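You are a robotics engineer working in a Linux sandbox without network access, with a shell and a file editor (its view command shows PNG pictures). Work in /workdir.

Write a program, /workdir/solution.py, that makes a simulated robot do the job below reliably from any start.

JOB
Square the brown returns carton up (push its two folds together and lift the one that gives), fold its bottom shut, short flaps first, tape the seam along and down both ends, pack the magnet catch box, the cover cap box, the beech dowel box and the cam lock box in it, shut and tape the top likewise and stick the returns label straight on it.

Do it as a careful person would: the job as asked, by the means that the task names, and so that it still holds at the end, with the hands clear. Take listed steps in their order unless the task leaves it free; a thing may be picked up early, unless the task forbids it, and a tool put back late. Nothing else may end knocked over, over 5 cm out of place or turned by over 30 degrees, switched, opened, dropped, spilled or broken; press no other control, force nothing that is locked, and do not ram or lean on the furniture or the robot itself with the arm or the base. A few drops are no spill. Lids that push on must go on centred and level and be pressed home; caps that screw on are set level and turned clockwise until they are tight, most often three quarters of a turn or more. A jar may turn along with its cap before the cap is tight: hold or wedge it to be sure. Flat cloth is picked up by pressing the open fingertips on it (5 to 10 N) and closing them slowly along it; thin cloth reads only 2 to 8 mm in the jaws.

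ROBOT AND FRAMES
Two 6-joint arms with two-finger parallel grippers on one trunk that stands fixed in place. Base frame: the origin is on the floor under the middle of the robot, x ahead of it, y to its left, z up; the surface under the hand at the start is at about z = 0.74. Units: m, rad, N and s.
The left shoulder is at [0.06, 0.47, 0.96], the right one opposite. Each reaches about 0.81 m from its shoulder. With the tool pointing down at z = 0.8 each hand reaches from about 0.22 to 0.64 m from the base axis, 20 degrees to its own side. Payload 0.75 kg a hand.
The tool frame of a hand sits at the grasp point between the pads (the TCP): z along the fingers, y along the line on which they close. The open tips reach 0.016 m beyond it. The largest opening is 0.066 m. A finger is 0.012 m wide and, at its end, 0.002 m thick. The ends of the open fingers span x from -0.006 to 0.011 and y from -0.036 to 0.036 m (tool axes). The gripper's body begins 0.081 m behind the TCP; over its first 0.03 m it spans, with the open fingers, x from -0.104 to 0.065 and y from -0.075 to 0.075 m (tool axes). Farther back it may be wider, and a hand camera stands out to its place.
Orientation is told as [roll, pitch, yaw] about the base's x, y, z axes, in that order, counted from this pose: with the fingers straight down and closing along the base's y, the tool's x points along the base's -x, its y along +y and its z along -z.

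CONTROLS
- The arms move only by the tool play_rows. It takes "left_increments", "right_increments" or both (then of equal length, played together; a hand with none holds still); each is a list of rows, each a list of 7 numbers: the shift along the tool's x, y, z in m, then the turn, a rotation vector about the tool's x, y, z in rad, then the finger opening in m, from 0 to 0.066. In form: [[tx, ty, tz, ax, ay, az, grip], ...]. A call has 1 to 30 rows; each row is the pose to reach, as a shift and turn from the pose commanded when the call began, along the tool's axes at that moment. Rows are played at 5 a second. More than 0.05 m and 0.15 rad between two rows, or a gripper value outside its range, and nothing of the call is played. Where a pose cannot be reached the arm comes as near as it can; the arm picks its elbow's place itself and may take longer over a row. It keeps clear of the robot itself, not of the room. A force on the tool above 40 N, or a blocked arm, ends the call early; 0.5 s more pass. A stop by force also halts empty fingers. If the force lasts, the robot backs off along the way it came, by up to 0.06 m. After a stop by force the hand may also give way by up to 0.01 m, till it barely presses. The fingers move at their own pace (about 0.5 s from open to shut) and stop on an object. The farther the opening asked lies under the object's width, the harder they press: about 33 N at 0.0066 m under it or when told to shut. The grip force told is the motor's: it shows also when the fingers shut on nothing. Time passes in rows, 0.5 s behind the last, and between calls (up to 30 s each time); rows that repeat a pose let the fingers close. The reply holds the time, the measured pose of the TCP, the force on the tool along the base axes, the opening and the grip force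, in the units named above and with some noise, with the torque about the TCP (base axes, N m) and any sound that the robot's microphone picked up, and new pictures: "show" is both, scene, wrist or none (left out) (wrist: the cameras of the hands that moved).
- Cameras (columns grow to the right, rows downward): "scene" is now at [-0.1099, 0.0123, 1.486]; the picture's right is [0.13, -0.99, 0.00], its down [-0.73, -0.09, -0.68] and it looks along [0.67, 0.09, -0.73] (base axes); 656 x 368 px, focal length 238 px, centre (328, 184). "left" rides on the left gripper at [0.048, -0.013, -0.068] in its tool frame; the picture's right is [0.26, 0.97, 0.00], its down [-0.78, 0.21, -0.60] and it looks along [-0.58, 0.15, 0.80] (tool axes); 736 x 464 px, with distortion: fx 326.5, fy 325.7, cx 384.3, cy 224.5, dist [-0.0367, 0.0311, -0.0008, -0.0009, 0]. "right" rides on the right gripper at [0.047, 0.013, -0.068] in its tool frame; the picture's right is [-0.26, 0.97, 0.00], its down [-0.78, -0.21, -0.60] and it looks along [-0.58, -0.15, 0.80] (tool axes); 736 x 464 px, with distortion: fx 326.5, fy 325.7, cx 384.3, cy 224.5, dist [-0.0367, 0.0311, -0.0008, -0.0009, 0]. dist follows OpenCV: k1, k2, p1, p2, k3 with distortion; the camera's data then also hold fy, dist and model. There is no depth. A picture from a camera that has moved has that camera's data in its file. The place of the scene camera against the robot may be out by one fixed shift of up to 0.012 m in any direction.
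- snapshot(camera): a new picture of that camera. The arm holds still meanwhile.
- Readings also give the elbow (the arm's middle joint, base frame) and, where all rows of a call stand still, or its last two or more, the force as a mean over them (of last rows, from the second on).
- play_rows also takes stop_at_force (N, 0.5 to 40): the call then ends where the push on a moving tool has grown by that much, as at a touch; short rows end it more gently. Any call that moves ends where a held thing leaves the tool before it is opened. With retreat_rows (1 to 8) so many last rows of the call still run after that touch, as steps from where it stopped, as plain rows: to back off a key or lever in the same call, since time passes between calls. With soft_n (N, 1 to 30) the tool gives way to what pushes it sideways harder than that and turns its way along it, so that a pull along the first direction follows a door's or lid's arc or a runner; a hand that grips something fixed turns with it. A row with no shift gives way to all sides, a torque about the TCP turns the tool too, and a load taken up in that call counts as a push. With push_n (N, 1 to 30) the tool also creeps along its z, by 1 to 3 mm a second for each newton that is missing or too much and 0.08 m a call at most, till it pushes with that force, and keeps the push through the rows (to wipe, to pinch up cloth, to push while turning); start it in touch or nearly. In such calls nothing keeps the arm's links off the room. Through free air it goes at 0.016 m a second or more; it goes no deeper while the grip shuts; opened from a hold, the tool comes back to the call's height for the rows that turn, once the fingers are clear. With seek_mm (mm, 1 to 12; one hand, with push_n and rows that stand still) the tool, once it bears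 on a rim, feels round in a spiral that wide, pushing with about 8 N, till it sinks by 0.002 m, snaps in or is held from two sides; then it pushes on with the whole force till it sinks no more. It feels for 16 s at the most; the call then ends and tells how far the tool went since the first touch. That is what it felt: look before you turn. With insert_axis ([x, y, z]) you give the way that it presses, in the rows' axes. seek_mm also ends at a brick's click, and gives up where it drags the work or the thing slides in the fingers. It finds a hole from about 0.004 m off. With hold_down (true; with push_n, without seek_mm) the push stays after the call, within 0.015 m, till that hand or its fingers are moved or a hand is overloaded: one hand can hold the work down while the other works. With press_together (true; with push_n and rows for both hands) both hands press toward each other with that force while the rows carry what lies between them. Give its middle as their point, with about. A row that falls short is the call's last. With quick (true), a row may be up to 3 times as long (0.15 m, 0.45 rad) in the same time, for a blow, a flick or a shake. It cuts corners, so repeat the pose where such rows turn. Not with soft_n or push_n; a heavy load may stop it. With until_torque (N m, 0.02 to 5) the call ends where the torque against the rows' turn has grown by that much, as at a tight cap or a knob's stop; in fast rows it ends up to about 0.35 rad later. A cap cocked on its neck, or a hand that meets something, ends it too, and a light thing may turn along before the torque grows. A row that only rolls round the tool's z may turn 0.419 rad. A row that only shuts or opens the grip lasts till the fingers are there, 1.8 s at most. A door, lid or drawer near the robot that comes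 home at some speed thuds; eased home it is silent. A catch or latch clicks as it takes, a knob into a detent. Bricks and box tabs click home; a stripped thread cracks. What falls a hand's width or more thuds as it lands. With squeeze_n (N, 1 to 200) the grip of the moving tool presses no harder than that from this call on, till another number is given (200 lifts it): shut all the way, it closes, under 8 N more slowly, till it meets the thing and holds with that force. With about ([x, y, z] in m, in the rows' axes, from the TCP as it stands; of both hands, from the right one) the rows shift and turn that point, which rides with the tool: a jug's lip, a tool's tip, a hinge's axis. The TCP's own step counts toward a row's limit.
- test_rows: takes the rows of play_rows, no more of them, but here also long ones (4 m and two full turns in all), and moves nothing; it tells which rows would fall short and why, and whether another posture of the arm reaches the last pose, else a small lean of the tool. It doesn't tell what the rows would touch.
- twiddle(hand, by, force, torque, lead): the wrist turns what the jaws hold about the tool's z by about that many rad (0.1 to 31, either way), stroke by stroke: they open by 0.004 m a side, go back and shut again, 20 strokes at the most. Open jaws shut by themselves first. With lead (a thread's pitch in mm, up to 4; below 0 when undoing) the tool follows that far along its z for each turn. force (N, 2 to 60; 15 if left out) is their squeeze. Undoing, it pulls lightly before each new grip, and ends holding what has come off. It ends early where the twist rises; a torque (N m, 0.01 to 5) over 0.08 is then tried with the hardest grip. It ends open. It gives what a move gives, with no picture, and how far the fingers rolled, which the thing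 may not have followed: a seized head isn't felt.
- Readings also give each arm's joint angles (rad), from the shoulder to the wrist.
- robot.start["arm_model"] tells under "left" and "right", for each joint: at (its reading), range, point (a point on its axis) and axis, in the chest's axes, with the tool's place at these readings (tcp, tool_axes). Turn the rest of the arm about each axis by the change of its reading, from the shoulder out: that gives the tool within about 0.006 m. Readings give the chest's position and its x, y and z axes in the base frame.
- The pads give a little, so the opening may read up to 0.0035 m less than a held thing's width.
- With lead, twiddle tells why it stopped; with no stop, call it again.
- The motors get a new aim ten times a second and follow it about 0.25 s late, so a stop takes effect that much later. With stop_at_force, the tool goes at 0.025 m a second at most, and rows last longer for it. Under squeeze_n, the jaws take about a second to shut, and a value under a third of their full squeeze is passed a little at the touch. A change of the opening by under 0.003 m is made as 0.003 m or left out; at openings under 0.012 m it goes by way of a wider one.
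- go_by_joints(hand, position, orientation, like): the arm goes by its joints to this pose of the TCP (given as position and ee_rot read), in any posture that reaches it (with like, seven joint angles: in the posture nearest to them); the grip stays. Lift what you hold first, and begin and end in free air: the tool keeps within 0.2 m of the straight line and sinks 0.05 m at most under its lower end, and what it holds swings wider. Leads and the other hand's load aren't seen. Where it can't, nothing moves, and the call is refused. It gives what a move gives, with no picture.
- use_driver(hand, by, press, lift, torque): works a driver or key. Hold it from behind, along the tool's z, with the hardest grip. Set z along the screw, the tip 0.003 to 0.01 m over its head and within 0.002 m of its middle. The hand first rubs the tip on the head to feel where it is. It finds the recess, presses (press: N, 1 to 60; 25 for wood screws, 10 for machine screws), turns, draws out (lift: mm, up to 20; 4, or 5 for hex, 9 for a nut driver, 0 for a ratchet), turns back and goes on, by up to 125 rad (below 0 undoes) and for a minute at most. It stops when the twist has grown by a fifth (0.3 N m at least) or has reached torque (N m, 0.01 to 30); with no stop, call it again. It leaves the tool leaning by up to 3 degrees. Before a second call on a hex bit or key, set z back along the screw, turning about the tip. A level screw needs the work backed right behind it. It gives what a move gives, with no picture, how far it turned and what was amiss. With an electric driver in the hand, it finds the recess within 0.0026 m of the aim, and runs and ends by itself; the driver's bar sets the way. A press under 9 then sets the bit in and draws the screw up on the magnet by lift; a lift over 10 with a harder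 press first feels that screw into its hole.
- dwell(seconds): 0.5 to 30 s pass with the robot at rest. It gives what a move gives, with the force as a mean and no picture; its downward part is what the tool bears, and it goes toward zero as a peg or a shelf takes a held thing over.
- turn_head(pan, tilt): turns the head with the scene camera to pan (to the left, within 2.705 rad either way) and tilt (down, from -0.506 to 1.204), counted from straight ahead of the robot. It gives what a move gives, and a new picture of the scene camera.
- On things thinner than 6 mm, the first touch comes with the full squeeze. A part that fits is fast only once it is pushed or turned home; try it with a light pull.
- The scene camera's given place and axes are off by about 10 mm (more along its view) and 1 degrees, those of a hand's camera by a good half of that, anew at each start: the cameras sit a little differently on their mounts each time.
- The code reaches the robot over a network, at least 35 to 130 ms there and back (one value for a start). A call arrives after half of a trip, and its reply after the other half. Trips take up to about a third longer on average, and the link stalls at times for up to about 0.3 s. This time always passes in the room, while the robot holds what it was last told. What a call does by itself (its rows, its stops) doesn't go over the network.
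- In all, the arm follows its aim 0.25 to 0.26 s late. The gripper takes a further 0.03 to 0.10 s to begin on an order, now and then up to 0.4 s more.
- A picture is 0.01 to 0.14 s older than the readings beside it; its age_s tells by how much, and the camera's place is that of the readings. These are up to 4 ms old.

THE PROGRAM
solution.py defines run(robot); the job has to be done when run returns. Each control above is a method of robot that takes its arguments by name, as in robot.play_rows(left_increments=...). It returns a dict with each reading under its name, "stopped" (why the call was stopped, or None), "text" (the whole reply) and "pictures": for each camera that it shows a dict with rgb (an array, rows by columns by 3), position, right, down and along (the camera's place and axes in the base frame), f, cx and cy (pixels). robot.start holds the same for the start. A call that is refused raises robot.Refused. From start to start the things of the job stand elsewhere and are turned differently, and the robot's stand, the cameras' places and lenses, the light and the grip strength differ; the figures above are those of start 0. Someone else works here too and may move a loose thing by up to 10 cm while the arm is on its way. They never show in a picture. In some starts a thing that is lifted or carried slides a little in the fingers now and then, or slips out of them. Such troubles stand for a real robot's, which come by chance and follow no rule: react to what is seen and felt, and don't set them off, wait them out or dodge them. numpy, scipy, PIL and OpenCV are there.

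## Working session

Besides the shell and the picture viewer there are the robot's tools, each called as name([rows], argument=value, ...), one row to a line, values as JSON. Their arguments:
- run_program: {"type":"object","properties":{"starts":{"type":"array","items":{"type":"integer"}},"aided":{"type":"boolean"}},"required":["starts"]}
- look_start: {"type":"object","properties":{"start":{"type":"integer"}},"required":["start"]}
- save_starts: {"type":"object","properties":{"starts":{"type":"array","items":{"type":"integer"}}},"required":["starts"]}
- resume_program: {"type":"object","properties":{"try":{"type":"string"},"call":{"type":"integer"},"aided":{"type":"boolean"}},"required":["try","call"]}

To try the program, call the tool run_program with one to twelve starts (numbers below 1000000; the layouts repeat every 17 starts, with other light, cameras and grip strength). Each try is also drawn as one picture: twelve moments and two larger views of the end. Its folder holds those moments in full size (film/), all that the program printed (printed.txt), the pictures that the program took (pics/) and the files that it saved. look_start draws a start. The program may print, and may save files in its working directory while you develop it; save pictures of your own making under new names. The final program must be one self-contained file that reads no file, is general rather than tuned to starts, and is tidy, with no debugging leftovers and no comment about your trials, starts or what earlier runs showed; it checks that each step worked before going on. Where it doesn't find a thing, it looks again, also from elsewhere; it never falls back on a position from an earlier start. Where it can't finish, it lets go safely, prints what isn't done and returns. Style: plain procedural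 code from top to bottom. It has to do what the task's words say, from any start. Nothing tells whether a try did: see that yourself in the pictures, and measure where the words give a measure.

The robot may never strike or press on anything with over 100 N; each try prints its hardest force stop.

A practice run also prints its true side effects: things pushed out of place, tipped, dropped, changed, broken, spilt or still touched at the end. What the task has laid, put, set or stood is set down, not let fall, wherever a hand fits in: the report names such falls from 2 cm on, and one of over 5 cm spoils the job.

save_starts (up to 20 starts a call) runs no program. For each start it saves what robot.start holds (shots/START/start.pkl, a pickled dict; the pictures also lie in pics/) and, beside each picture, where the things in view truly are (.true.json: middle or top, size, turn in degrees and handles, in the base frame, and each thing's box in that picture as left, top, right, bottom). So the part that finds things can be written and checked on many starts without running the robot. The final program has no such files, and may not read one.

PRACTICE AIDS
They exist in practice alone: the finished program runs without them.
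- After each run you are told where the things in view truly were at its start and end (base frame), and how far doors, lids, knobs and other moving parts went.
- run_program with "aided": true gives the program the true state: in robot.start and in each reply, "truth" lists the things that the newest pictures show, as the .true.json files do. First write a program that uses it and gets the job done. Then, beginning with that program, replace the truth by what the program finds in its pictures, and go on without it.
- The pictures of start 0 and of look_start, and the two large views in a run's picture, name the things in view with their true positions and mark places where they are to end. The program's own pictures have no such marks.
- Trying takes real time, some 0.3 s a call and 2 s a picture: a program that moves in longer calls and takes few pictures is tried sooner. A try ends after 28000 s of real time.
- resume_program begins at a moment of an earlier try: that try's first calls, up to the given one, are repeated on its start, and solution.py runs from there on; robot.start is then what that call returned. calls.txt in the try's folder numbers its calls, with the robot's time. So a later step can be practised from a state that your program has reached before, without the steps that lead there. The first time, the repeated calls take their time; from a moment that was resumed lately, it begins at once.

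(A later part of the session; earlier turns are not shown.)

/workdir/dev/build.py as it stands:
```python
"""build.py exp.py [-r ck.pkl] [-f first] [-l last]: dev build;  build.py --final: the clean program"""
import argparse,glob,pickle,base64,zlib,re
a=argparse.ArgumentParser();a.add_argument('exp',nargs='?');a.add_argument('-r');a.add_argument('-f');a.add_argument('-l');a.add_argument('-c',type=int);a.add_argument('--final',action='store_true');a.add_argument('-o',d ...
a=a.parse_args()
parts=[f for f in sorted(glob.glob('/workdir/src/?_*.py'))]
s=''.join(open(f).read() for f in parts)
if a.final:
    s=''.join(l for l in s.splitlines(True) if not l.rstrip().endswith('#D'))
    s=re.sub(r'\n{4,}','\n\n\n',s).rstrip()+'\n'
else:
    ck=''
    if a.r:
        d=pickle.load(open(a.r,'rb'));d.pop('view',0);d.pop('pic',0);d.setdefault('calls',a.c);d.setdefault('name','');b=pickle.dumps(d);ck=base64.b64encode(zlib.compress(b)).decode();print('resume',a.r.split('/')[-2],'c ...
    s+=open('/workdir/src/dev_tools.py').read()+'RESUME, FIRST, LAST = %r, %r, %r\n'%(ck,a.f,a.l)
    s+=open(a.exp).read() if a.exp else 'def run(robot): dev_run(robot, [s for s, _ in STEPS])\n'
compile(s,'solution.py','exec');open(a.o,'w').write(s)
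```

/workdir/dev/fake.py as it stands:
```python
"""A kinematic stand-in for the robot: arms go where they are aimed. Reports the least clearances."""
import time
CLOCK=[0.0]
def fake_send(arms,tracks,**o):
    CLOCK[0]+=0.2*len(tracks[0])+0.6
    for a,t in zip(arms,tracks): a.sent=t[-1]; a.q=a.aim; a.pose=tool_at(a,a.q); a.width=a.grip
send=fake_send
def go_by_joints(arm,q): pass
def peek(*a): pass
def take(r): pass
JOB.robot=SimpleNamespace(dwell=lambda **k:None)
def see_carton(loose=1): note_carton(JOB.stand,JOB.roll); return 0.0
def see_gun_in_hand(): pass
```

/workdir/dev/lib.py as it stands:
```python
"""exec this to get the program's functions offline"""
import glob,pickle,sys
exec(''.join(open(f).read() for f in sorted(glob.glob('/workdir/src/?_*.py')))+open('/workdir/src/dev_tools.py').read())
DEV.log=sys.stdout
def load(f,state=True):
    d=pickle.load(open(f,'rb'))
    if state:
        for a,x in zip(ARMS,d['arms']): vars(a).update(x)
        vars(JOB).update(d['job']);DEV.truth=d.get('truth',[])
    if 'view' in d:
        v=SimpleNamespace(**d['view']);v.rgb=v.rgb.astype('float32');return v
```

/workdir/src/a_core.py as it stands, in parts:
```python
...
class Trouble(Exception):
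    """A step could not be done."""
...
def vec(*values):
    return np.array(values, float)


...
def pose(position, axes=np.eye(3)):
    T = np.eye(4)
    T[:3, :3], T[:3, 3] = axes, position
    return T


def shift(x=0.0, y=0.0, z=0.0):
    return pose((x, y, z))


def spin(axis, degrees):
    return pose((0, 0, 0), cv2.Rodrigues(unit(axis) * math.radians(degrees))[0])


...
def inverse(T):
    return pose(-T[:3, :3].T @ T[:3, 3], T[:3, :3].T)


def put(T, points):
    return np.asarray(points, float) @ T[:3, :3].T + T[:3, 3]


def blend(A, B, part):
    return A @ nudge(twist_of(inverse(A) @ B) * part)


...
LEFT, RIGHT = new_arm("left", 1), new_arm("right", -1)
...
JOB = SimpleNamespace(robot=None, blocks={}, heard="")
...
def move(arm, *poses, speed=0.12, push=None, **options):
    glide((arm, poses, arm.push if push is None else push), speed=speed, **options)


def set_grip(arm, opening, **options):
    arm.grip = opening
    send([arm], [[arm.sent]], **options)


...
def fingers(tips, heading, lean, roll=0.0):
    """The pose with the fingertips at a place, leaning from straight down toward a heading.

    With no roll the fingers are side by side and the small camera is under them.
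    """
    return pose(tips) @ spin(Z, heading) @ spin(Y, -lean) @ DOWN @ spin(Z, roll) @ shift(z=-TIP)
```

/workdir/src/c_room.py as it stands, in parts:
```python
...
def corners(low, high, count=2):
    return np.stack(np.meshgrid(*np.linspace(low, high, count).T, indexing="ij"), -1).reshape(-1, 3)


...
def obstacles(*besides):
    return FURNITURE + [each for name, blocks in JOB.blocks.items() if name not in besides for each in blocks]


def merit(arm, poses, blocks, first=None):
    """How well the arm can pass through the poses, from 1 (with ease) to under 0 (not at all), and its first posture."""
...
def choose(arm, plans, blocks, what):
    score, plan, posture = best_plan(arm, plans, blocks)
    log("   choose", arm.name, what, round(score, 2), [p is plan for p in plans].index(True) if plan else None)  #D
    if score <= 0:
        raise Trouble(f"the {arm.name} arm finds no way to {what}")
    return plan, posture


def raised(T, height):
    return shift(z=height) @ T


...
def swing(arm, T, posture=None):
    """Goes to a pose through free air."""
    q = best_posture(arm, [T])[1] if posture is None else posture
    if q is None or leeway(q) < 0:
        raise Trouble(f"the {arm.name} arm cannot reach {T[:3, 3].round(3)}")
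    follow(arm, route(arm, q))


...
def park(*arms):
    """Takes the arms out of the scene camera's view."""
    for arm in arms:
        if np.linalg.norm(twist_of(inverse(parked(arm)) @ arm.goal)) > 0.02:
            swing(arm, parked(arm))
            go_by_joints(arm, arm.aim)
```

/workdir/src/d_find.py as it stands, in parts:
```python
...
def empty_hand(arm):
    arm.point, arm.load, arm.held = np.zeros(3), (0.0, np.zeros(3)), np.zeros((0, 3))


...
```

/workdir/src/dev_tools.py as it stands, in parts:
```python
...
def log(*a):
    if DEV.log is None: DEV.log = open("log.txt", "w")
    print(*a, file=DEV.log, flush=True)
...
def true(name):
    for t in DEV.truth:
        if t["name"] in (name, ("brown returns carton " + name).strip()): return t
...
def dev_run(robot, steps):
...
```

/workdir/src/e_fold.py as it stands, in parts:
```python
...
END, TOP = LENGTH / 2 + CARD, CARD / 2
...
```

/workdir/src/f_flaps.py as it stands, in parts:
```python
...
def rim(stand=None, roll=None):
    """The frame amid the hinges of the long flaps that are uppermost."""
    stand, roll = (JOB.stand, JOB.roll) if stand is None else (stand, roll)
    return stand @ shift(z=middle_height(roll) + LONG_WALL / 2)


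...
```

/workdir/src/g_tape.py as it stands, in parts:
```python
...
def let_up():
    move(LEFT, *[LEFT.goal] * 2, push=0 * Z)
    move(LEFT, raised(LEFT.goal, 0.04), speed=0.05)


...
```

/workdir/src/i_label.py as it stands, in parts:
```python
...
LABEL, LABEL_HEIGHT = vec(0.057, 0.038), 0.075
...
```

resume_program(try="070_start3", call=671, aided=true)

```text
start 3: the program ran to its end; ended at 1074 s after 17 calls; force stops 0; side effects: returns label is still touched; picture: runs/071_start3/film.png
truly, at the start (base frame, m): brown returns carton middle [0.41, 0.005, 0.742], turned -90.0 degrees; magnet catch box middle [0.447, 0.315, 0.767], turned 159.0 degrees; brown returns carton inside top [0.365, 0.005, 0.818], turned -90.0 degrees; cover cap box middle [0.35, 0.353, 0.767], turned 159.0 degrees; beech dowel box middle [0.412, 0.225, 0.767], turned 159.0 degrees; cam lock box middle [0.315, 0.263, 0.767], turned 159.0 degrees; returns label middle [0.514, -0.335, 0.815], turned -90.0 degrees; returns board middle [0.381, 0.289, 0.744], turned 159.0 degrees; brown returns carton back bottom flap middle [0.321, -0.145, 0.751], turned to 0.0 degrees (shut 90.0, open 0.0); brown returns carton front bottom flap middle [0.321, 0.005, 0.742], turned to 0.0 degrees (shut 90.0, open 0.0); brown returns carton back wall middle [0.41, -0.145, 0.751], turned to 178.0 degrees (shut 90.0, open 0.0); brown returns carton left bottom flap middle [0.325, 0.035, 0.748], turned to 0.0 degrees (shut 90.0, open 0.0); brown returns carton left wall middle [0.41, 0.035, 0.748], turned to 2.0 degrees (shut 90.0, open 0.0); brown returns carton back top flap middle [0.499, -0.145, 0.751], turned to 0.0 degrees (shut 90.0, open 0.0); brown returns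 carton front top flap middle [0.499, 0.005, 0.742], turned to 0.0 degrees (shut 90.0, open 0.0); brown returns carton left top flap middle [0.495, 0.035, 0.748], turned to 0.0 degrees (shut 90.0, open 0.0)
truly, at the end (base frame, m): cam lock box middle [0.312, 0.264, 0.767], turned 157.0 degrees; returns label middle [0.538, -0.338, 0.928], turned -91.0 degrees; brown returns carton back top flap middle [0.356, -0.021, 0.843], turned to 90.2 degrees (shut 90.0, open 0.0); brown returns carton front top flap middle [0.415, 0.028, 0.843], turned to 90.5 degrees (shut 90.0, open 0.0); label feeder middle [0.54, -0.335, 0.777], turned -90.0 degrees; brown returns carton back wall middle [0.326, -0.044, 0.792], turned to 91.8 degrees (shut 90.0, open 0.0); red tape gun middle [0.442, -0.468, 0.769], turned 7.0 degrees; brown returns carton left top flap middle [0.346, 0.059, 0.836], turned to 95.1 degrees (shut 90.0, open 0.0); brown returns carton left wall middle [0.322, 0.089, 0.792], turned to 88.2 degrees (shut 90.0, open 0.0); leaflet middle [0.82, -0.03, 0.873], turned -90.0 degrees
truly, parts that move: brown returns carton back bottom flap turns from 90 (shut) to 0 (open) degrees: 0 at the start, 0 to 0 on the way, 0 at the end; brown returns carton front bottom flap turns from 90 (shut) to 0 (open) degrees: 0 at the start, 0 to 0 on the way, 0 at the end; brown returns carton back wall turns from 90 (shut) to 0 (open) degrees: 178 at the start, 91.8 to 178 on the way, 91.8 at the end; brown returns carton left bottom flap turns from 90 (shut) to 0 (open) degrees: 0 at the start, 0 to 0 on the way, 0 at the end; brown returns carton left wall turns from 90 (shut) to 0 (open) degrees: 2 at the start, 2 to 88.2 on the way, 88.2 at the end; brown returns carton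 back top flap turns from 90 (shut) to 0 (open) degrees: 0 at the start, 0 to 90.2 on the way, 90.2 at the end; brown returns carton front top flap turns from 90 (shut) to 0 (open) degrees: 0 at the start, 0 to 90.5 on the way, 90.5 at the end; brown returns carton left top flap turns from 90 (shut) to 0 (open) degrees: 0 at the start, 0 to 95.1 on the way, 95.1 at the end
```

```bash
cd /workdir && cut -c1-220 runs/071_start3/log.txt; python3 dev/mont.py $(ls runs/071_start3/pics/*.png | tail -8) -c 3 -s 0.8 2>&1 | tail -1
```

```text
== pinch call 671 t=0 real 0
   choose right the label 1.0 0
    672 l p[0.488 -0.144 0.914] e[1.5 2.7 0.7] r[0.3 -0.3 -0.1] f[-5 9 4] w66.0 q[1.1 0.9 1.0 -1.6 0.3 -0.2]
    673 r p[0.455 -0.412 0.909] e[26.0 -73.9 76.5] r[28.0 -13.1 -34.5] f[1 0 3] w23.6 q[0.6 0.1 2.5 -2.0 1.0 -1.5]
    674 r p[0.429 -0.333 0.832] e[-0.0 0.3 0.9] r[0.3 0.0 -0.0] f[1 0 3] w23.6 q[0.6 0.3 2.6 -2.4 0.9 -1.7]
  v001r_pre t=1063 
    676 r p[0.471 -0.333 0.821] e[2.0 -0.2 2.7] r[0.1 -0.1 -0.1] f[-4 -2 3] w23.6 q[0.5 0.4 2.5 -2.5 0.8 -1.7]
    677 r p[0.469 -0.333 0.817] e[-0.2 0.2 -1.4] r[0.2 -0.0 -0.0] f[3 1 4] w23.6 q[0.5 0.4 2.5 -2.5 0.8 -1.7]
  v002r_at t=1066 
  v003l_at t=1066 
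    680 r p[0.469 -0.332 0.820] e[0.5 1.1 1.2] r[0.1 -0.7 0.2] f[-5 -1 10] w3.0 q[0.6 0.4 2.5 -2.5 0.9 -1.7]
  v004l_shut t=1067 
    682 r p[0.477 -0.333 0.836] e[-0.1 -0.3 -2.7] r[-0.1 -0.0 -0.3] f[-1 0 -7] w0.0 q[0.5 0.4 2.4 -2.4 0.8 -1.8]
  v005l_peel t=1068 
[('returns label', [0.52, -0.336, 0.828], -91.0, 12, [0.815, 0.841]), ('label feeder', [0.54, -0.335, 0.777], -90.0, 0, [0.74, 0.815])]
    684 r p[0.499 -0.332 0.892] e[0.2 0.7 -1.9] r[-0.2 0.3 -0.0] f[-0 -0 -5] w0.0 q[0.5 0.2 2.4 -2.3 0.6 -2.1]
  v006l_peel t=1071 
[('returns label', [0.533, -0.335, 0.862], -90.0, 41, [0.826, 0.897]), ('label feeder', [0.54, -0.335, 0.777], -90.0, 0, [0.74, 0.815])]
    686 r p[0.505 -0.335 0.957] e[0.8 -1.9 -1.3] r[-0.0 0.3 -0.4] f[0 2 -6] w0.0 q[0.5 0.0 2.3 -1.9 0.4 -2.5]
  v007l_peel t=1074 
[('returns label', [0.538, -0.338, 0.928], -91.0, 41, [0.892, 0.963]), ('label feeder', [0.54, -0.335, 0.777], -90.0, 0, [0.74, 0.815])]
  v008r_held t=1074 
== end call 688 t=1074 real 35
```

View /workdir/dev/v.png

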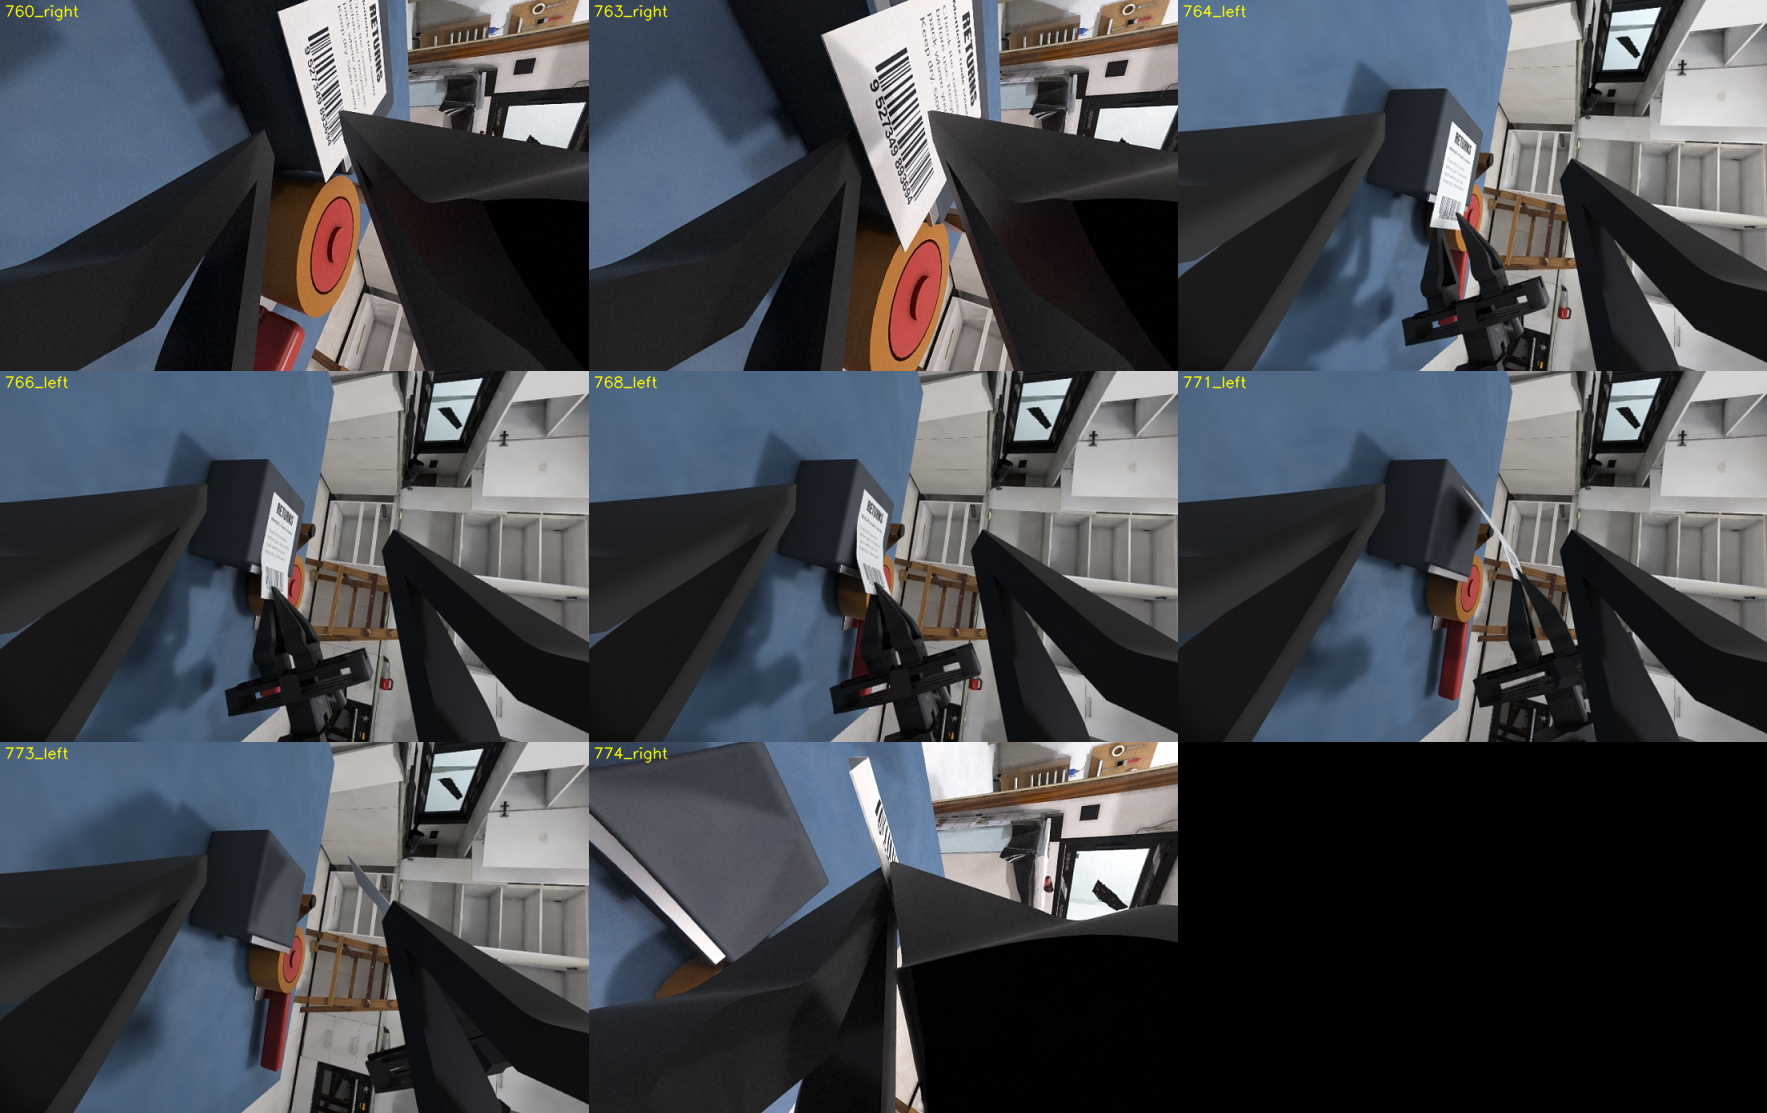

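```bash
cd /workdir
cat >> src/i_label.py <<'E'


# The fingertips pinch the label this far from its middle. Held so, it hangs down from them at about this angle.
PINCH, DROOP = vec(0.013 - LABEL[0], 0, 0), 41


def pinch(label, roll, height=0.0):
    """The hand at the end of a label that lies with its far edge where it belongs, the end lifted by a height."""
    span = LABEL[0] - PINCH[0]
    return label @ fingers(PINCH + (span - math.sqrt(span ** 2 - height ** 2), 0, height), 0, 62, roll)


def label_place():
    """The label's place, lengthwise on the near long flap."""
    return rim() @ shift(0.005, 0.03, TOP + 0.001)


def plan_laying(roll):
    return merit(RIGHT, [raised(pinch(label_place(), roll, 0.065), 0.03), pinch(label_place(), roll)], obstacles("carton"))


def take_label():
    """Pinches the end that hangs over the feeder's edge, and peels the label off."""
    def way(roll):
        hold = pinch(JOB.label, roll)
        return [JOB.label @ shift(-0.04, 0, 0.012) @ inverse(JOB.label) @ hold, hold, pinch(JOB.label, roll, 0.075)]

    rolls = sorted((90, -90), key=lambda roll: -min(plan_laying(roll)[0], merit(RIGHT, way(roll), obstacles("feeder"))[0]))
    plan, posture = choose(RIGHT, [way(rolls[0])], obstacles("feeder"), "the label")
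    JOB.label_roll, RIGHT.grip = rolls[0], 0.024
    swing(RIGHT, plan[0], posture)
    move(RIGHT, blend(*plan[:2], 0.5), plan[1], speed=0.04)
    settle(RIGHT)
    set_grip(RIGHT, 0.0)
    move(RIGHT, *(pinch(JOB.label, rolls[0], height) for height in (0.02, 0.05, 0.075)), speed=0.03)
    move(RIGHT, raised(RIGHT.goal, 0.06), speed=0.06)


def dab(place, force):
    move(LEFT, raised(place, 0.006), speed=0.06)
    move(LEFT, *[place] * 3, push=-force * Z)
    move(LEFT, raised(place, 0.008), push=0 * Z)


def lay_label():
    """Sets the label's far edge down and lowers the rest. The left hand holds it while the right one lets go."""
    see_carton()
    label, roll = label_place(), JOB.label_roll
    hanging = JOB.label @ pose(PINCH + (0.024, 0, 0.065)) @ spin(Y, DROOP) @ pose(-PINCH)
    RIGHT.held = put(inverse(pinch(JOB.label, roll, 0.065)) @ hanging, corners((*-LABEL, -0.005), (*LABEL, 0.005)))
    score, posture = plan_laying(roll)
    log("   laying", round(score, 2))  #D
    if score <= 0:
        raise Trouble("the right arm finds no way to lay the label")
    swing(RIGHT, raised(pinch(label, roll, 0.065), 0.03), posture)
    move(RIGHT, raised(pinch(label, roll, 0.065), 0.012), speed=0.04)
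    settle(RIGHT)
    plan, posture = choose(LEFT, [[label @ fingers((0.03, 0, z), 180, 6, twirl) for z in (0.1, 0.001)]
                                  for twirl in (180, 170, 190, 162, 198)], obstacles("carton"), "the label")
    LEFT.grip = 0.04
    swing(LEFT, plan[0], posture)
    peek("hover"); peek("hover", LEFT)  #D
    move(RIGHT, *(pinch(label, roll, height) for height in (0.065, 0.055, 0.045, 0.035, 0.025, 0.015, 0.008)), speed=0.03)
    peek("laid"); peek("laid", LEFT); log(true("returns label"))  #D
    empty_hand(RIGHT)
    along = label[:3, 0]
    for x in (0.015, 0.0):
        dab(pose(x * along) @ plan[1], 5)
    move(LEFT, *[pose(-0.015 * along) @ plan[1]] * 4, push=-8 * Z)
    set_grip(RIGHT, 0.008)
    peek("opened", LEFT)  #D
    move(RIGHT, pose(-0.03 * along) @ RIGHT.goal, speed=0.02)
    peek("left", LEFT); log(true("returns label"))  #D
    move(RIGHT, pose(0.05 * Z - 0.02 * along) @ RIGHT.goal)
    park(RIGHT)
    move(LEFT, raised(LEFT.goal, 0.008), push=0 * Z)
    for x in np.arange(-0.004, -0.055, -0.012):
        dab(pose((x - 0.03) * along) @ plan[1], 5)
    move(LEFT, raised(LEFT.goal, 0.1))
    peek("done", LEFT); log(true("returns label"))  #D
    park(LEFT)
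    peek("done")  #D
E
cat > dev/w8.py <<'E'
def lay():
    JOB.label_roll = 90; lay_label()
def run(robot): dev_run(robot, [lay])
E
cat > dev/t21.py <<'E'
exec(open('/workdir/dev/lib.py').read());exec(open('/workdir/dev/fake.py').read())
load('runs/071_start3/ck_end.pkl')
def settle(*a): pass
exec(open('dev/w8.py').read());trace=lambda *a:None
print([plan_laying(r) for r in (90,-90)], RIGHT.q)
lay();print(LEFT.pose[:3,3],RIGHT.q)
E
python3 dev/t21.py 2>&1 | cut -c1-250| tail -12;  python3 dev/build.py dev/w8.py -r runs/071_start3/ck_end.pkl -f lay
```

```text
{'name': 'returns label', 'centre': [0.538, -0.338, 0.928], 'size': [0.076, 0.114, 0.0], 'yaw': -91.0, 'tilt': 41, 'foot_top_z': [0.893, 0.963]}
{'name': 'returns label', 'centre': [0.538, -0.338, 0.928], 'size': [0.076, 0.114, 0.0], 'yaw': -91.0, 'tilt': 41, 'foot_top_z': [0.893, 0.963]}
Traceback (most recent call last):
  File "/workdir/dev/t21.py", line 6, in <module>
    lay();print(LEFT.pose[:3,3],RIGHT.q)
    ~~~^^
  File "<string>", line 2, in lay
  File "<string>", line 1831, in lay_label
  File "<string>", line 274, in move
  File "<string>", line 270, in glide
  File "<string>", line 226, in commands_for
Trouble: the left arm cannot reach [ 0.39  -0.048  0.891]
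resume 071_start3 call 688
```

```bash
cd /workdir && python3 - <<'E'
s=open('src/i_label.py').read()
s=s[:s.index('def dab(')]+'''def dab(arm, place, force):
    move(arm, raised(place, 0.006), speed=0.06)
    move(arm, *[place] * 3, push=-force * Z)
    move(arm, raised(place, 0.008), push=0 * Z)


def plan_dabs(arm, label, places):
    """The fingertips side by side over the first of some places along the label, and then on each of them."""
    stops = [(places[0], 0, 0.09)] + [(x, 0, 0) for x in places]
    return choose(arm, [[label @ fingers(stop, 90 + 90 * arm.side, lean, roll) @ shift(0.006 * math.cos(math.radians(roll)))
                         for stop in stops] for lean in (12, 20, 30) for roll in (180, 0, 168, 192)],
                  obstacles("carton"), "the label")


def lay_label():
    """Sets the label's far edge down and lowers the rest. The left hand holds it while the right one lets go."""
    see_carton()
    label, roll = label_place(), JOB.label_roll
    hanging = JOB.label @ pose(PINCH + (0.024, 0, 0.065)) @ spin(Y, DROOP) @ pose(-PINCH)
    RIGHT.held = put(inverse(pinch(JOB.label, roll, 0.065)) @ hanging, corners((*-LABEL, -0.005), (*LABEL, 0.005)))
    score, posture = plan_laying(roll)
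    log("   laying", round(score, 2))  #D
    if score <= 0:
        raise Trouble("the right arm finds no way to lay the label")
    swing(RIGHT, raised(pinch(label, roll, 0.065), 0.03), posture)
    move(RIGHT, raised(pinch(label, roll, 0.065), 0.012), speed=0.04)
    settle(RIGHT)
    plan, posture = plan_dabs(LEFT, label, (0.045, 0.03, 0.015))
    LEFT.grip = 0.04
    swing(LEFT, plan[0], posture)
    peek("hover"); peek("hover", LEFT)  #D
    move(RIGHT, *(pinch(label, roll, height) for height in (0.065, 0.055, 0.045, 0.035, 0.025, 0.015, 0.008)), speed=0.03)
    peek("laid"); peek("laid", LEFT); log(true("returns label"))  #D
    empty_hand(RIGHT)
    for place in plan[1:]:
        dab(LEFT, place, 5)
    move(LEFT, *[plan[-1]] * 4, push=-8 * Z)
    set_grip(RIGHT, 0.008)
    peek("opened", LEFT)  #D
    move(RIGHT, pose(-0.03 * label[:3, 0]) @ RIGHT.goal, speed=0.02)
    peek("left", LEFT); log(true("returns label"))  #D
    move(RIGHT, pose(0.05 * Z - 0.02 * label[:3, 0]) @ RIGHT.goal)
    let_up()
    park(LEFT)


def press_label():
    """Presses the label down all along, from where it sticks to its loose end."""
    plan, posture = plan_dabs(RIGHT, label_place(), np.linspace(0.052, -0.052, 11))
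    RIGHT.grip = 0.04
    swing(RIGHT, plan[0], posture)
    peek("before", RIGHT); log(true("returns label"))  #D
    for place in plan[1:]:
        dab(RIGHT, place, 5)
    move(RIGHT, raised(RIGHT.goal, 0.1))
    peek("done", RIGHT); log(true("returns label"))  #D
    park(RIGHT)
    peek("done")  #D
'''
open('src/i_label.py','w').write(s)
E
sed -i 's/\[lay\]/[lay, press_label]/' dev/w8.py; sed -i 's/^lay();/lay();press_label();/' dev/t21.py; python3 dev/t21.py 2>&1 | grep -v "^{" | cut -c1-250| tail -12;  python3 dev/build.py dev/w8.py -r runs/071_start3/ck_end.pkl -f lay
```

```text
[(1.0, array([ 0.59210133,  0.69843778,  1.25191018,  1.11574144,  1.41623463,
       -0.33357279])), (1.0, array([ 0.59210133,  0.69843778,  1.25191018, -2.02585121, -1.44776307,
       -0.33357279]))] [ 0.48   0.016  2.288 -1.923  0.447 -2.47 ]
   laying 1.0
    route 2 -0.004 [ 0.068 -0.013]
   choose left the label 1.0 1
    route 2 -0.007 [-0.008  0.034]
   choose right the label 1.0 0
    route 2 0.0 [0.027 0.076]
[0.2648577  0.42187164 1.07503508] [ 0.16334718 -0.72506073  2.17166812  0.07778839  1.34260229 -0.16291725]
resume 071_start3 call 688
```

```bash
cd /workdir && sed -i 's/@ shift(0.006 \* math.cos(math.radians(roll)))/@ shift(-0.006 * math.cos(math.radians(roll)))/' src/i_label.py && python3 dev/build.py dev/w8.py -r runs/071_start3/ck_end.pkl -f lay
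```

```text
resume 071_start3 call 688
```

resume_program(try="071_start3", call=688, aided=true)

```text
start 3: the program ran to its end; ended at 1086 s after 3 calls; force stops 0; side effects: returns label is still touched; returns label does not stay where it was left; picture: runs/072_start3/film.png
truly, at the start (base frame, m): brown returns carton middle [0.41, 0.005, 0.742], turned -90.0 degrees; magnet catch box middle [0.447, 0.315, 0.767], turned 159.0 degrees; brown returns carton inside top [0.365, 0.005, 0.818], turned -90.0 degrees; cover cap box middle [0.35, 0.353, 0.767], turned 159.0 degrees; beech dowel box middle [0.412, 0.225, 0.767], turned 159.0 degrees; cam lock box middle [0.315, 0.263, 0.767], turned 159.0 degrees; returns label middle [0.514, -0.335, 0.815], turned -90.0 degrees; returns board middle [0.381, 0.289, 0.744], turned 159.0 degrees; brown returns carton back bottom flap middle [0.321, -0.145, 0.751], turned to 0.0 degrees (shut 90.0, open 0.0); brown returns carton front bottom flap middle [0.321, 0.005, 0.742], turned to 0.0 degrees (shut 90.0, open 0.0); brown returns carton back wall middle [0.41, -0.145, 0.751], turned to 178.0 degrees (shut 90.0, open 0.0); brown returns carton left bottom flap middle [0.325, 0.035, 0.748], turned to 0.0 degrees (shut 90.0, open 0.0); brown returns carton left wall middle [0.41, 0.035, 0.748], turned to 2.0 degrees (shut 90.0, open 0.0); brown returns carton back top flap middle [0.499, -0.145, 0.751], turned to 0.0 degrees (shut 90.0, open 0.0); brown returns carton front top flap middle [0.499, 0.005, 0.742], turned to 0.0 degrees (shut 90.0, open 0.0); brown returns carton left top flap middle [0.495, 0.035, 0.748], turned to 0.0 degrees (shut 90.0, open 0.0)
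truly, at the end (base frame, m): brown returns carton middle [0.446, 0.051, 0.792], turned -53.0 degrees; cam lock box middle [0.312, 0.264, 0.767], turned 157.0 degrees; returns label middle [0.373, 0.019, 0.998], turned 37.0 degrees; brown returns carton back top flap middle [0.356, -0.021, 0.843], turned to 90.2 degrees (shut 90.0, open 0.0); brown returns carton front top flap middle [0.415, 0.028, 0.843], turned to 90.5 degrees (shut 90.0, open 0.0); brown returns carton left top flap middle [0.346, 0.059, 0.836], turned to 95.1 degrees (shut 90.0, open 0.0); brown returns carton back wall middle [0.326, -0.044, 0.792], turned to 91.8 degrees (shut 90.0, open 0.0); label feeder middle [0.54, -0.335, 0.777], turned -90.0 degrees; brown returns carton left wall middle [0.322, 0.089, 0.792], turned to 88.2 degrees (shut 90.0, open 0.0); red tape gun middle [0.442, -0.468, 0.769], turned 7.0 degrees; leaflet middle [0.82, -0.03, 0.873], turned -90.0 degrees; returns board middle [0.381, 0.289, 0.744], turned 159.0 degrees
truly, parts that move: brown returns carton back bottom flap turns from 90 (shut) to 0 (open) degrees: 0 at the start, 0 to 0 on the way, 0 at the end; brown returns carton front bottom flap turns from 90 (shut) to 0 (open) degrees: 0 at the start, 0 to 0 on the way, 0 at the end; brown returns carton back wall turns from 90 (shut) to 0 (open) degrees: 178 at the start, 91.8 to 178 on the way, 91.8 at the end; brown returns carton left bottom flap turns from 90 (shut) to 0 (open) degrees: 0 at the start, 0 to 0 on the way, 0 at the end; brown returns carton left wall turns from 90 (shut) to 0 (open) degrees: 2 at the start, 2 to 88.2 on the way, 88.2 at the end; brown returns carton back top flap turns from 90 (shut) to 0 (open) degrees: 0 at the start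, 0 to 90.2 on the way, 90.2 at the end; brown returns carton front top flap turns from 90 (shut) to 0 (open) degrees: 0 at the start, 0 to 90.5 on the way, 90.5 at the end; brown returns carton left top flap turns from 90 (shut) to 0 (open) degrees: 0 at the start, 0 to 95.1 on the way, 95.1 at the end
FAILED <run_path>.Trouble: a pose is out of reach
```

```bash
cd /workdir && cut -c1-330 runs/072_start3/log.txt
```

```text
== lay call 688 t=0 real 0
  v001s_lay t=0 K[0.386 0.003 0.792] x[-0.60 0.80 -0.00] z[-0.00 0.00 1.00] phi=88.2 bt=90 ft=90 lt=95
    carton (0.386 0.006 126.7) skew -2.3 flaps [80 83 90 90] share 0.97 ERR [0.3 2.9] 0.1 skew -1.8
   laying 1.0
    route 2 -0.004 [ 0.068 -0.013]
    690 r p[0.466 -0.110 1.073] e[84.1 -83.6 137.3] r[-8.4 -69.4 18.1] f[-9 -5 -5] w0.0 q[0.6 0.3 1.2 0.4 1.2 -0.8]
    691 r p[0.382 -0.018 1.009] e[9.6 5.7 67.8] r[5.8 -7.5 -0.1] f[4 0 13] w0.2 q[0.6 0.6 1.2 1.1 1.4 -0.3]
    !! None right hand out of reach, approached as far as the arm can: row 16 (row 16: the arm would meet the other arm; short by 0.022 m and 0.052 rad)|the left wrist leant on something, up to 6 N
FAILED <run_path>.Trouble: a pose is out of reach ['line 1938, in dev_run', 'line 1974, in lay', 'line 1815, in lay_label', 'line 759, in swing', 'line 330, in follow', 'line 255, in send']
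```

```bash
cd /workdir && sed -i 's/JOB.label_roll = 90; lay_label/JOB.label_roll = 90; park(LEFT); lay_label/' dev/w8.py && python3 dev/build.py dev/w8.py -r runs/071_start3/ck_end.pkl -f lay
```

```text
resume 071_start3 call 688
```

resume_program(try="071_start3", call=688, aided=true)

```text
start 3: the program ran to its end; ended at 1167 s after 71 calls; force stops 0; side effects: none; picture: runs/073_start3/film.png
truly, at the start (base frame, m): brown returns carton middle [0.41, 0.005, 0.742], turned -90.0 degrees; magnet catch box middle [0.447, 0.315, 0.767], turned 159.0 degrees; brown returns carton inside top [0.365, 0.005, 0.818], turned -90.0 degrees; cover cap box middle [0.35, 0.353, 0.767], turned 159.0 degrees; beech dowel box middle [0.412, 0.225, 0.767], turned 159.0 degrees; cam lock box middle [0.315, 0.263, 0.767], turned 159.0 degrees; returns label middle [0.514, -0.335, 0.815], turned -90.0 degrees; returns board middle [0.381, 0.289, 0.744], turned 159.0 degrees; brown returns carton back bottom flap middle [0.321, -0.145, 0.751], turned to 0.0 degrees (shut 90.0, open 0.0); brown returns carton front bottom flap middle [0.321, 0.005, 0.742], turned to 0.0 degrees (shut 90.0, open 0.0); brown returns carton back wall middle [0.41, -0.145, 0.751], turned to 178.0 degrees (shut 90.0, open 0.0); brown returns carton left bottom flap middle [0.325, 0.035, 0.748], turned to 0.0 degrees (shut 90.0, open 0.0); brown returns carton left wall middle [0.41, 0.035, 0.748], turned to 2.0 degrees (shut 90.0, open 0.0); brown returns carton back top flap middle [0.499, -0.145, 0.751], turned to 0.0 degrees (shut 90.0, open 0.0); brown returns carton front top flap middle [0.499, 0.005, 0.742], turned to 0.0 degrees (shut 90.0, open 0.0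); brown returns carton left top flap middle [0.495, 0.035, 0.748], turned to 0.0 degrees (shut 90.0, open 0.0)
truly, at the end (base frame, m): brown returns carton middle [0.448, 0.052, 0.792], turned -53.0 degrees; cam lock box middle [0.312, 0.264, 0.767], turned 157.0 degrees; returns label middle [0.365, -0.009, 0.845], turned 36.0 degrees; red tape gun middle [0.442, -0.468, 0.769], turned 7.0 degrees; returns board middle [0.381, 0.289, 0.744], turned 159.0 degrees; label feeder middle [0.54, -0.335, 0.777], turned -90.0 degrees; brown returns carton left wall middle [0.324, 0.09, 0.792], turned to 88.2 degrees (shut 90.0, open 0.0); brown returns carton left top flap middle [0.348, 0.061, 0.837], turned to 93.0 degrees (shut 90.0, open 0.0)
truly, parts that move: brown returns carton back bottom flap turns from 90 (shut) to 0 (open) degrees: 0 at the start, 0 to 0 on the way, 0 at the end; brown returns carton front bottom flap turns from 90 (shut) to 0 (open) degrees: 0 at the start, 0 to 0 on the way, 0 at the end; brown returns carton back wall turns from 90 (shut) to 0 (open) degrees: 178 at the start, 91.8 to 178 on the way, 91.8 at the end; brown returns carton left bottom flap turns from 90 (shut) to 0 (open) degrees: 0 at the start, 0 to 0 on the way, 0 at the end; brown returns carton left wall turns from 90 (shut) to 0 (open) degrees: 2 at the start, 2 to 88.2 on the way, 88.2 at the end; brown returns carton back top flap turns from 90 (shut) to 0 (open) degrees: 0 at the start, 0 to 90.4 on the way, 90.4 at the end; brown returns carton front top flap turns from 90 (shut) to 0 (open) degrees: 0 at the start, 0 to 90.5 on the way, 90.4 at the end; brown returns carton left top flap turns from 90 (shut) to 0 (open) degrees: 0 at the start, 0 to 95.1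 on the way, 93 at the end
```

```bash
cd /workdir; grep -v "^    [0-9]* [lr] p" runs/073_start3/log.txt | cut -c1-170; python3 dev/mont.py $(ls runs/073_start3/pics/*.png | tail -9) -c 3 -s 0.8 2>&1 | tail -1
```

```text
== lay call 688 t=0 real 0
  v001s_lay t=1080 K[0.386 0.003 0.793] x[-0.60 0.80 -0.00] z[-0.00 0.00 1.00] phi=88.2 bt=90 ft=90 lt=95
    carton (0.387 0.006 126.7) skew -2.3 flaps [80 83 90 90] share 0.96 ERR [1.2 2.8] 0.0 skew -1.8
   laying 1.0
    route 2 0.0 [0.073 0.013]
   choose left the label 1.0 1
  v002s_hover t=1096 K[0.386 0.003 0.793] x[-0.60 0.80 -0.00] z[-0.00 0.00 1.00] phi=88.2 bt=90 ft=90 lt=95
  v003l_hover t=1096 
  v004s_laid t=1099 K[0.388 0.005 0.792] x[-0.59 0.80 -0.00] z[-0.00 0.00 1.00] phi=88.2 bt=90 ft=90 lt=95
  v005l_laid t=1099 
{'name': 'returns label', 'centre': [0.364, -0.008, 0.853], 'size': [0.076, 0.114, 0.0], 'yaw': 36.0, 'tilt': 0, 'foot_top_z': [0.844, 0.862]}
  v006l_opened t=1113 
  v007l_left t=1116 
{'name': 'returns label', 'centre': [0.365, -0.009, 0.846], 'size': [0.076, 0.114, 0.0], 'yaw': 36.0, 'tilt': 0, 'foot_top_z': [0.844, 0.847]}
== press_label call 719 t=1123 real 95
   choose right the label 1.0 0
    route 2 0.0 [0.029 0.078]
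  v008r_before t=1128 
{'name': 'returns label', 'centre': [0.366, -0.009, 0.846], 'size': [0.076, 0.114, 0.0], 'yaw': 36.0, 'tilt': 0, 'foot_top_z': [0.844, 0.847]}
  v009r_done t=1163 
{'name': 'returns label', 'centre': [0.365, -0.009, 0.845], 'size': [0.076, 0.114, 0.0], 'yaw': 36.0, 'tilt': 0, 'foot_top_z': [0.844, 0.845]}
  v010s_done t=1167 K[0.388 0.004 0.792] x[-0.60 0.80 -0.00] z[0.00 0.01 1.00] phi=88.2 lt=93
== end call 759 t=1167 real 140
```

View /workdir/dev/v.png

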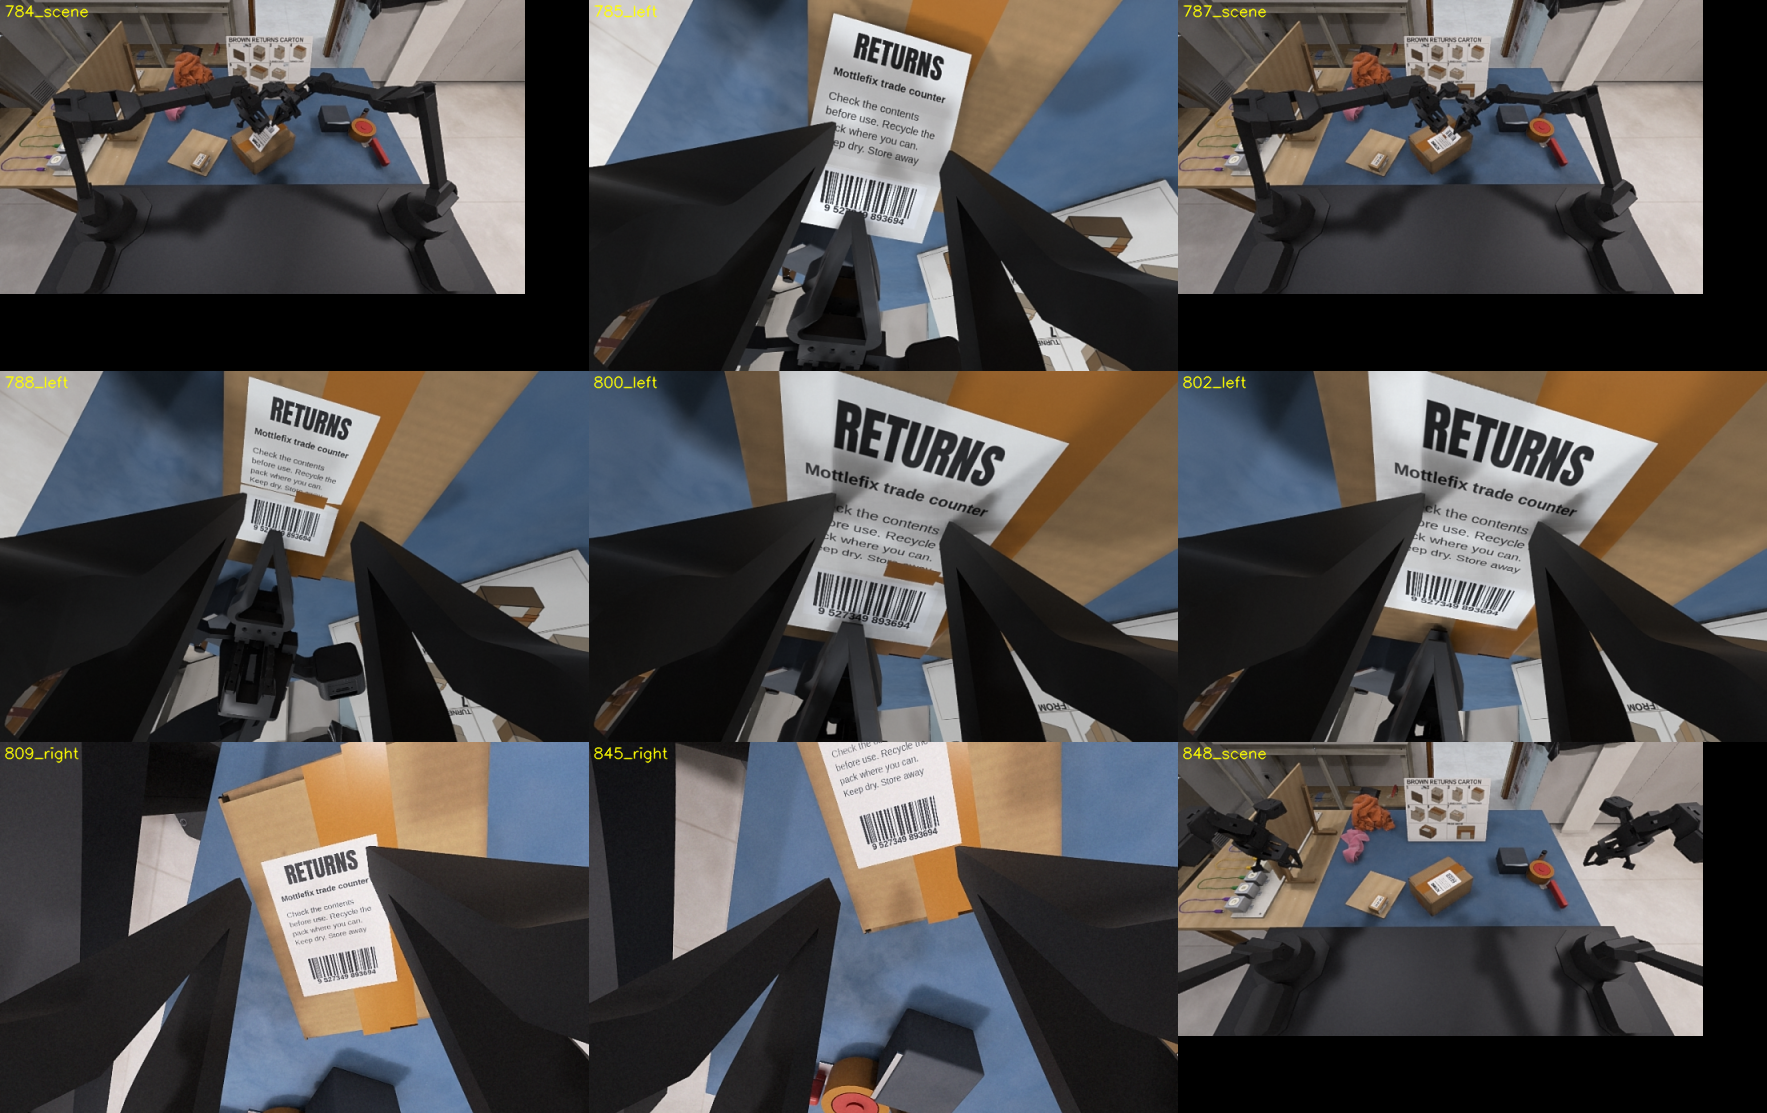

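```bash
cd /workdir
cat dev/lay.py; cat dev/t13.py; ls shots | tr '\n' ' '; ls shots/3 shots/3/pics
```

```text
import json,glob,pickle,numpy as np,cv2
from PIL import Image
def T(s):
    out={}
    for f in glob.glob(f'/workdir/shots/{s}/pics/*.true.json'):
        for t in json.load(open(f))['things']: out[t['name']]=t
    return out
def carton(t):
    w=t['brown returns carton left wall'];ax=-np.array(w['axis']);yaw=np.degrees(np.arctan2(ax[1],ax[0]))
    c=np.array(w['centre'][:2])-0.03*np.array([-ax[1],ax[0]])
    return c,yaw
if __name__=='__main__':
  ims=[]
  for s in range(17):
    t=T(s);im=np.full((190,360,3),255,'uint8')
    px=lambda p:(int(180-p[1]*280),int(190-(p[0]-0.1)*280))
    def rect(c,yaw,x0,x1,y0,y1,col):
        a=np.radians(yaw);R=np.array([[np.cos(a),-np.sin(a)],[np.sin(a),np.cos(a)]])
        cv2.polylines(im,[np.array([px(c[:2]+R@np.array(p)) for p in ((x0,y0),(x1,y0),(x1,y1),(x0,y1))])],True,col,1)
    c,yaw=carton(t);rect(c,yaw,-.1265,.1265,-.255,.105,(160,90,20));rect(c,yaw,-.05,.05,-.105,.105,(160,90,20))
    row=[s,c.round(3),round(yaw)]
    for n,v in t.items():
        if n.startswith('brown') or 'size' not in v:continue
        z=v['size'];rect(np.array(v['centre']),v['yaw'],-z[0]/2,z[0]/2,-z[1]/2,z[1]/2,(0,0,200))
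        if n in('returns board','returns label','red tape gun'):row+=[n.split()[-1],v['centre'][:2],round(v['yaw'])]
    cv2.line(im,px((.195,1)),px((.195,-1)),(0,0,0));cv2.line(im,px((.1,0)),px((.8,0)),(200,200,200));cv2.putText(im,str(s),(2,14),0,.5,(0,0,0));im[0]=0;im[:,0]=0
    ims.append(im);print(*row)
  ims+=[ims[0]*0]*3
  Image.fromarray(np.vstack([np.hstack(ims[i:i+4]) for i in range(0,20,4)])).save('dev/v.png')
exec(open('dev/lib.py').read())
load('runs/060_start3/ck_slide.pkl'); JOB.blocks={}
def row(f,h):
    print(' h',h)
    for x in (0.33,0.35,0.37,0.39,0.41):
        print('  %.2f'%x,' '.join('%5.2f'%max(-1,f(on_table(x,y,h))) for y in (-0.11,-0.08,-0.05,-0.02,0.01,0.04)))
for name,f in (('L',lambda S:plan_closing_up(S,1)[0]),('R',lambda S:plan_closing_up(S,-1)[0])):
    print(name)
    for h in (130,) if name!='pack' else (90,110,150): row(f,h)
0 1 10 11 12 13 14 15 16 2 3 4 5 6 7 8 9 shots/3:
pics
start.pkl

shots/3/pics:
000_left.json
000_left.png
000_left.true.json
000_right.json
000_right.png
000_right.true.json
000_scene.json
000_scene.png
000_scene.true.json
```

```bash
cd /workdir && python3 dev/mont.py $(for s in 0 1 2 3 4 5 6 7 8 9 10 11 12 13 14 15 16; do ls shots/$s/pics/*scene.png; done) -c 4 -s 0.75
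```

```text
(no output)
```

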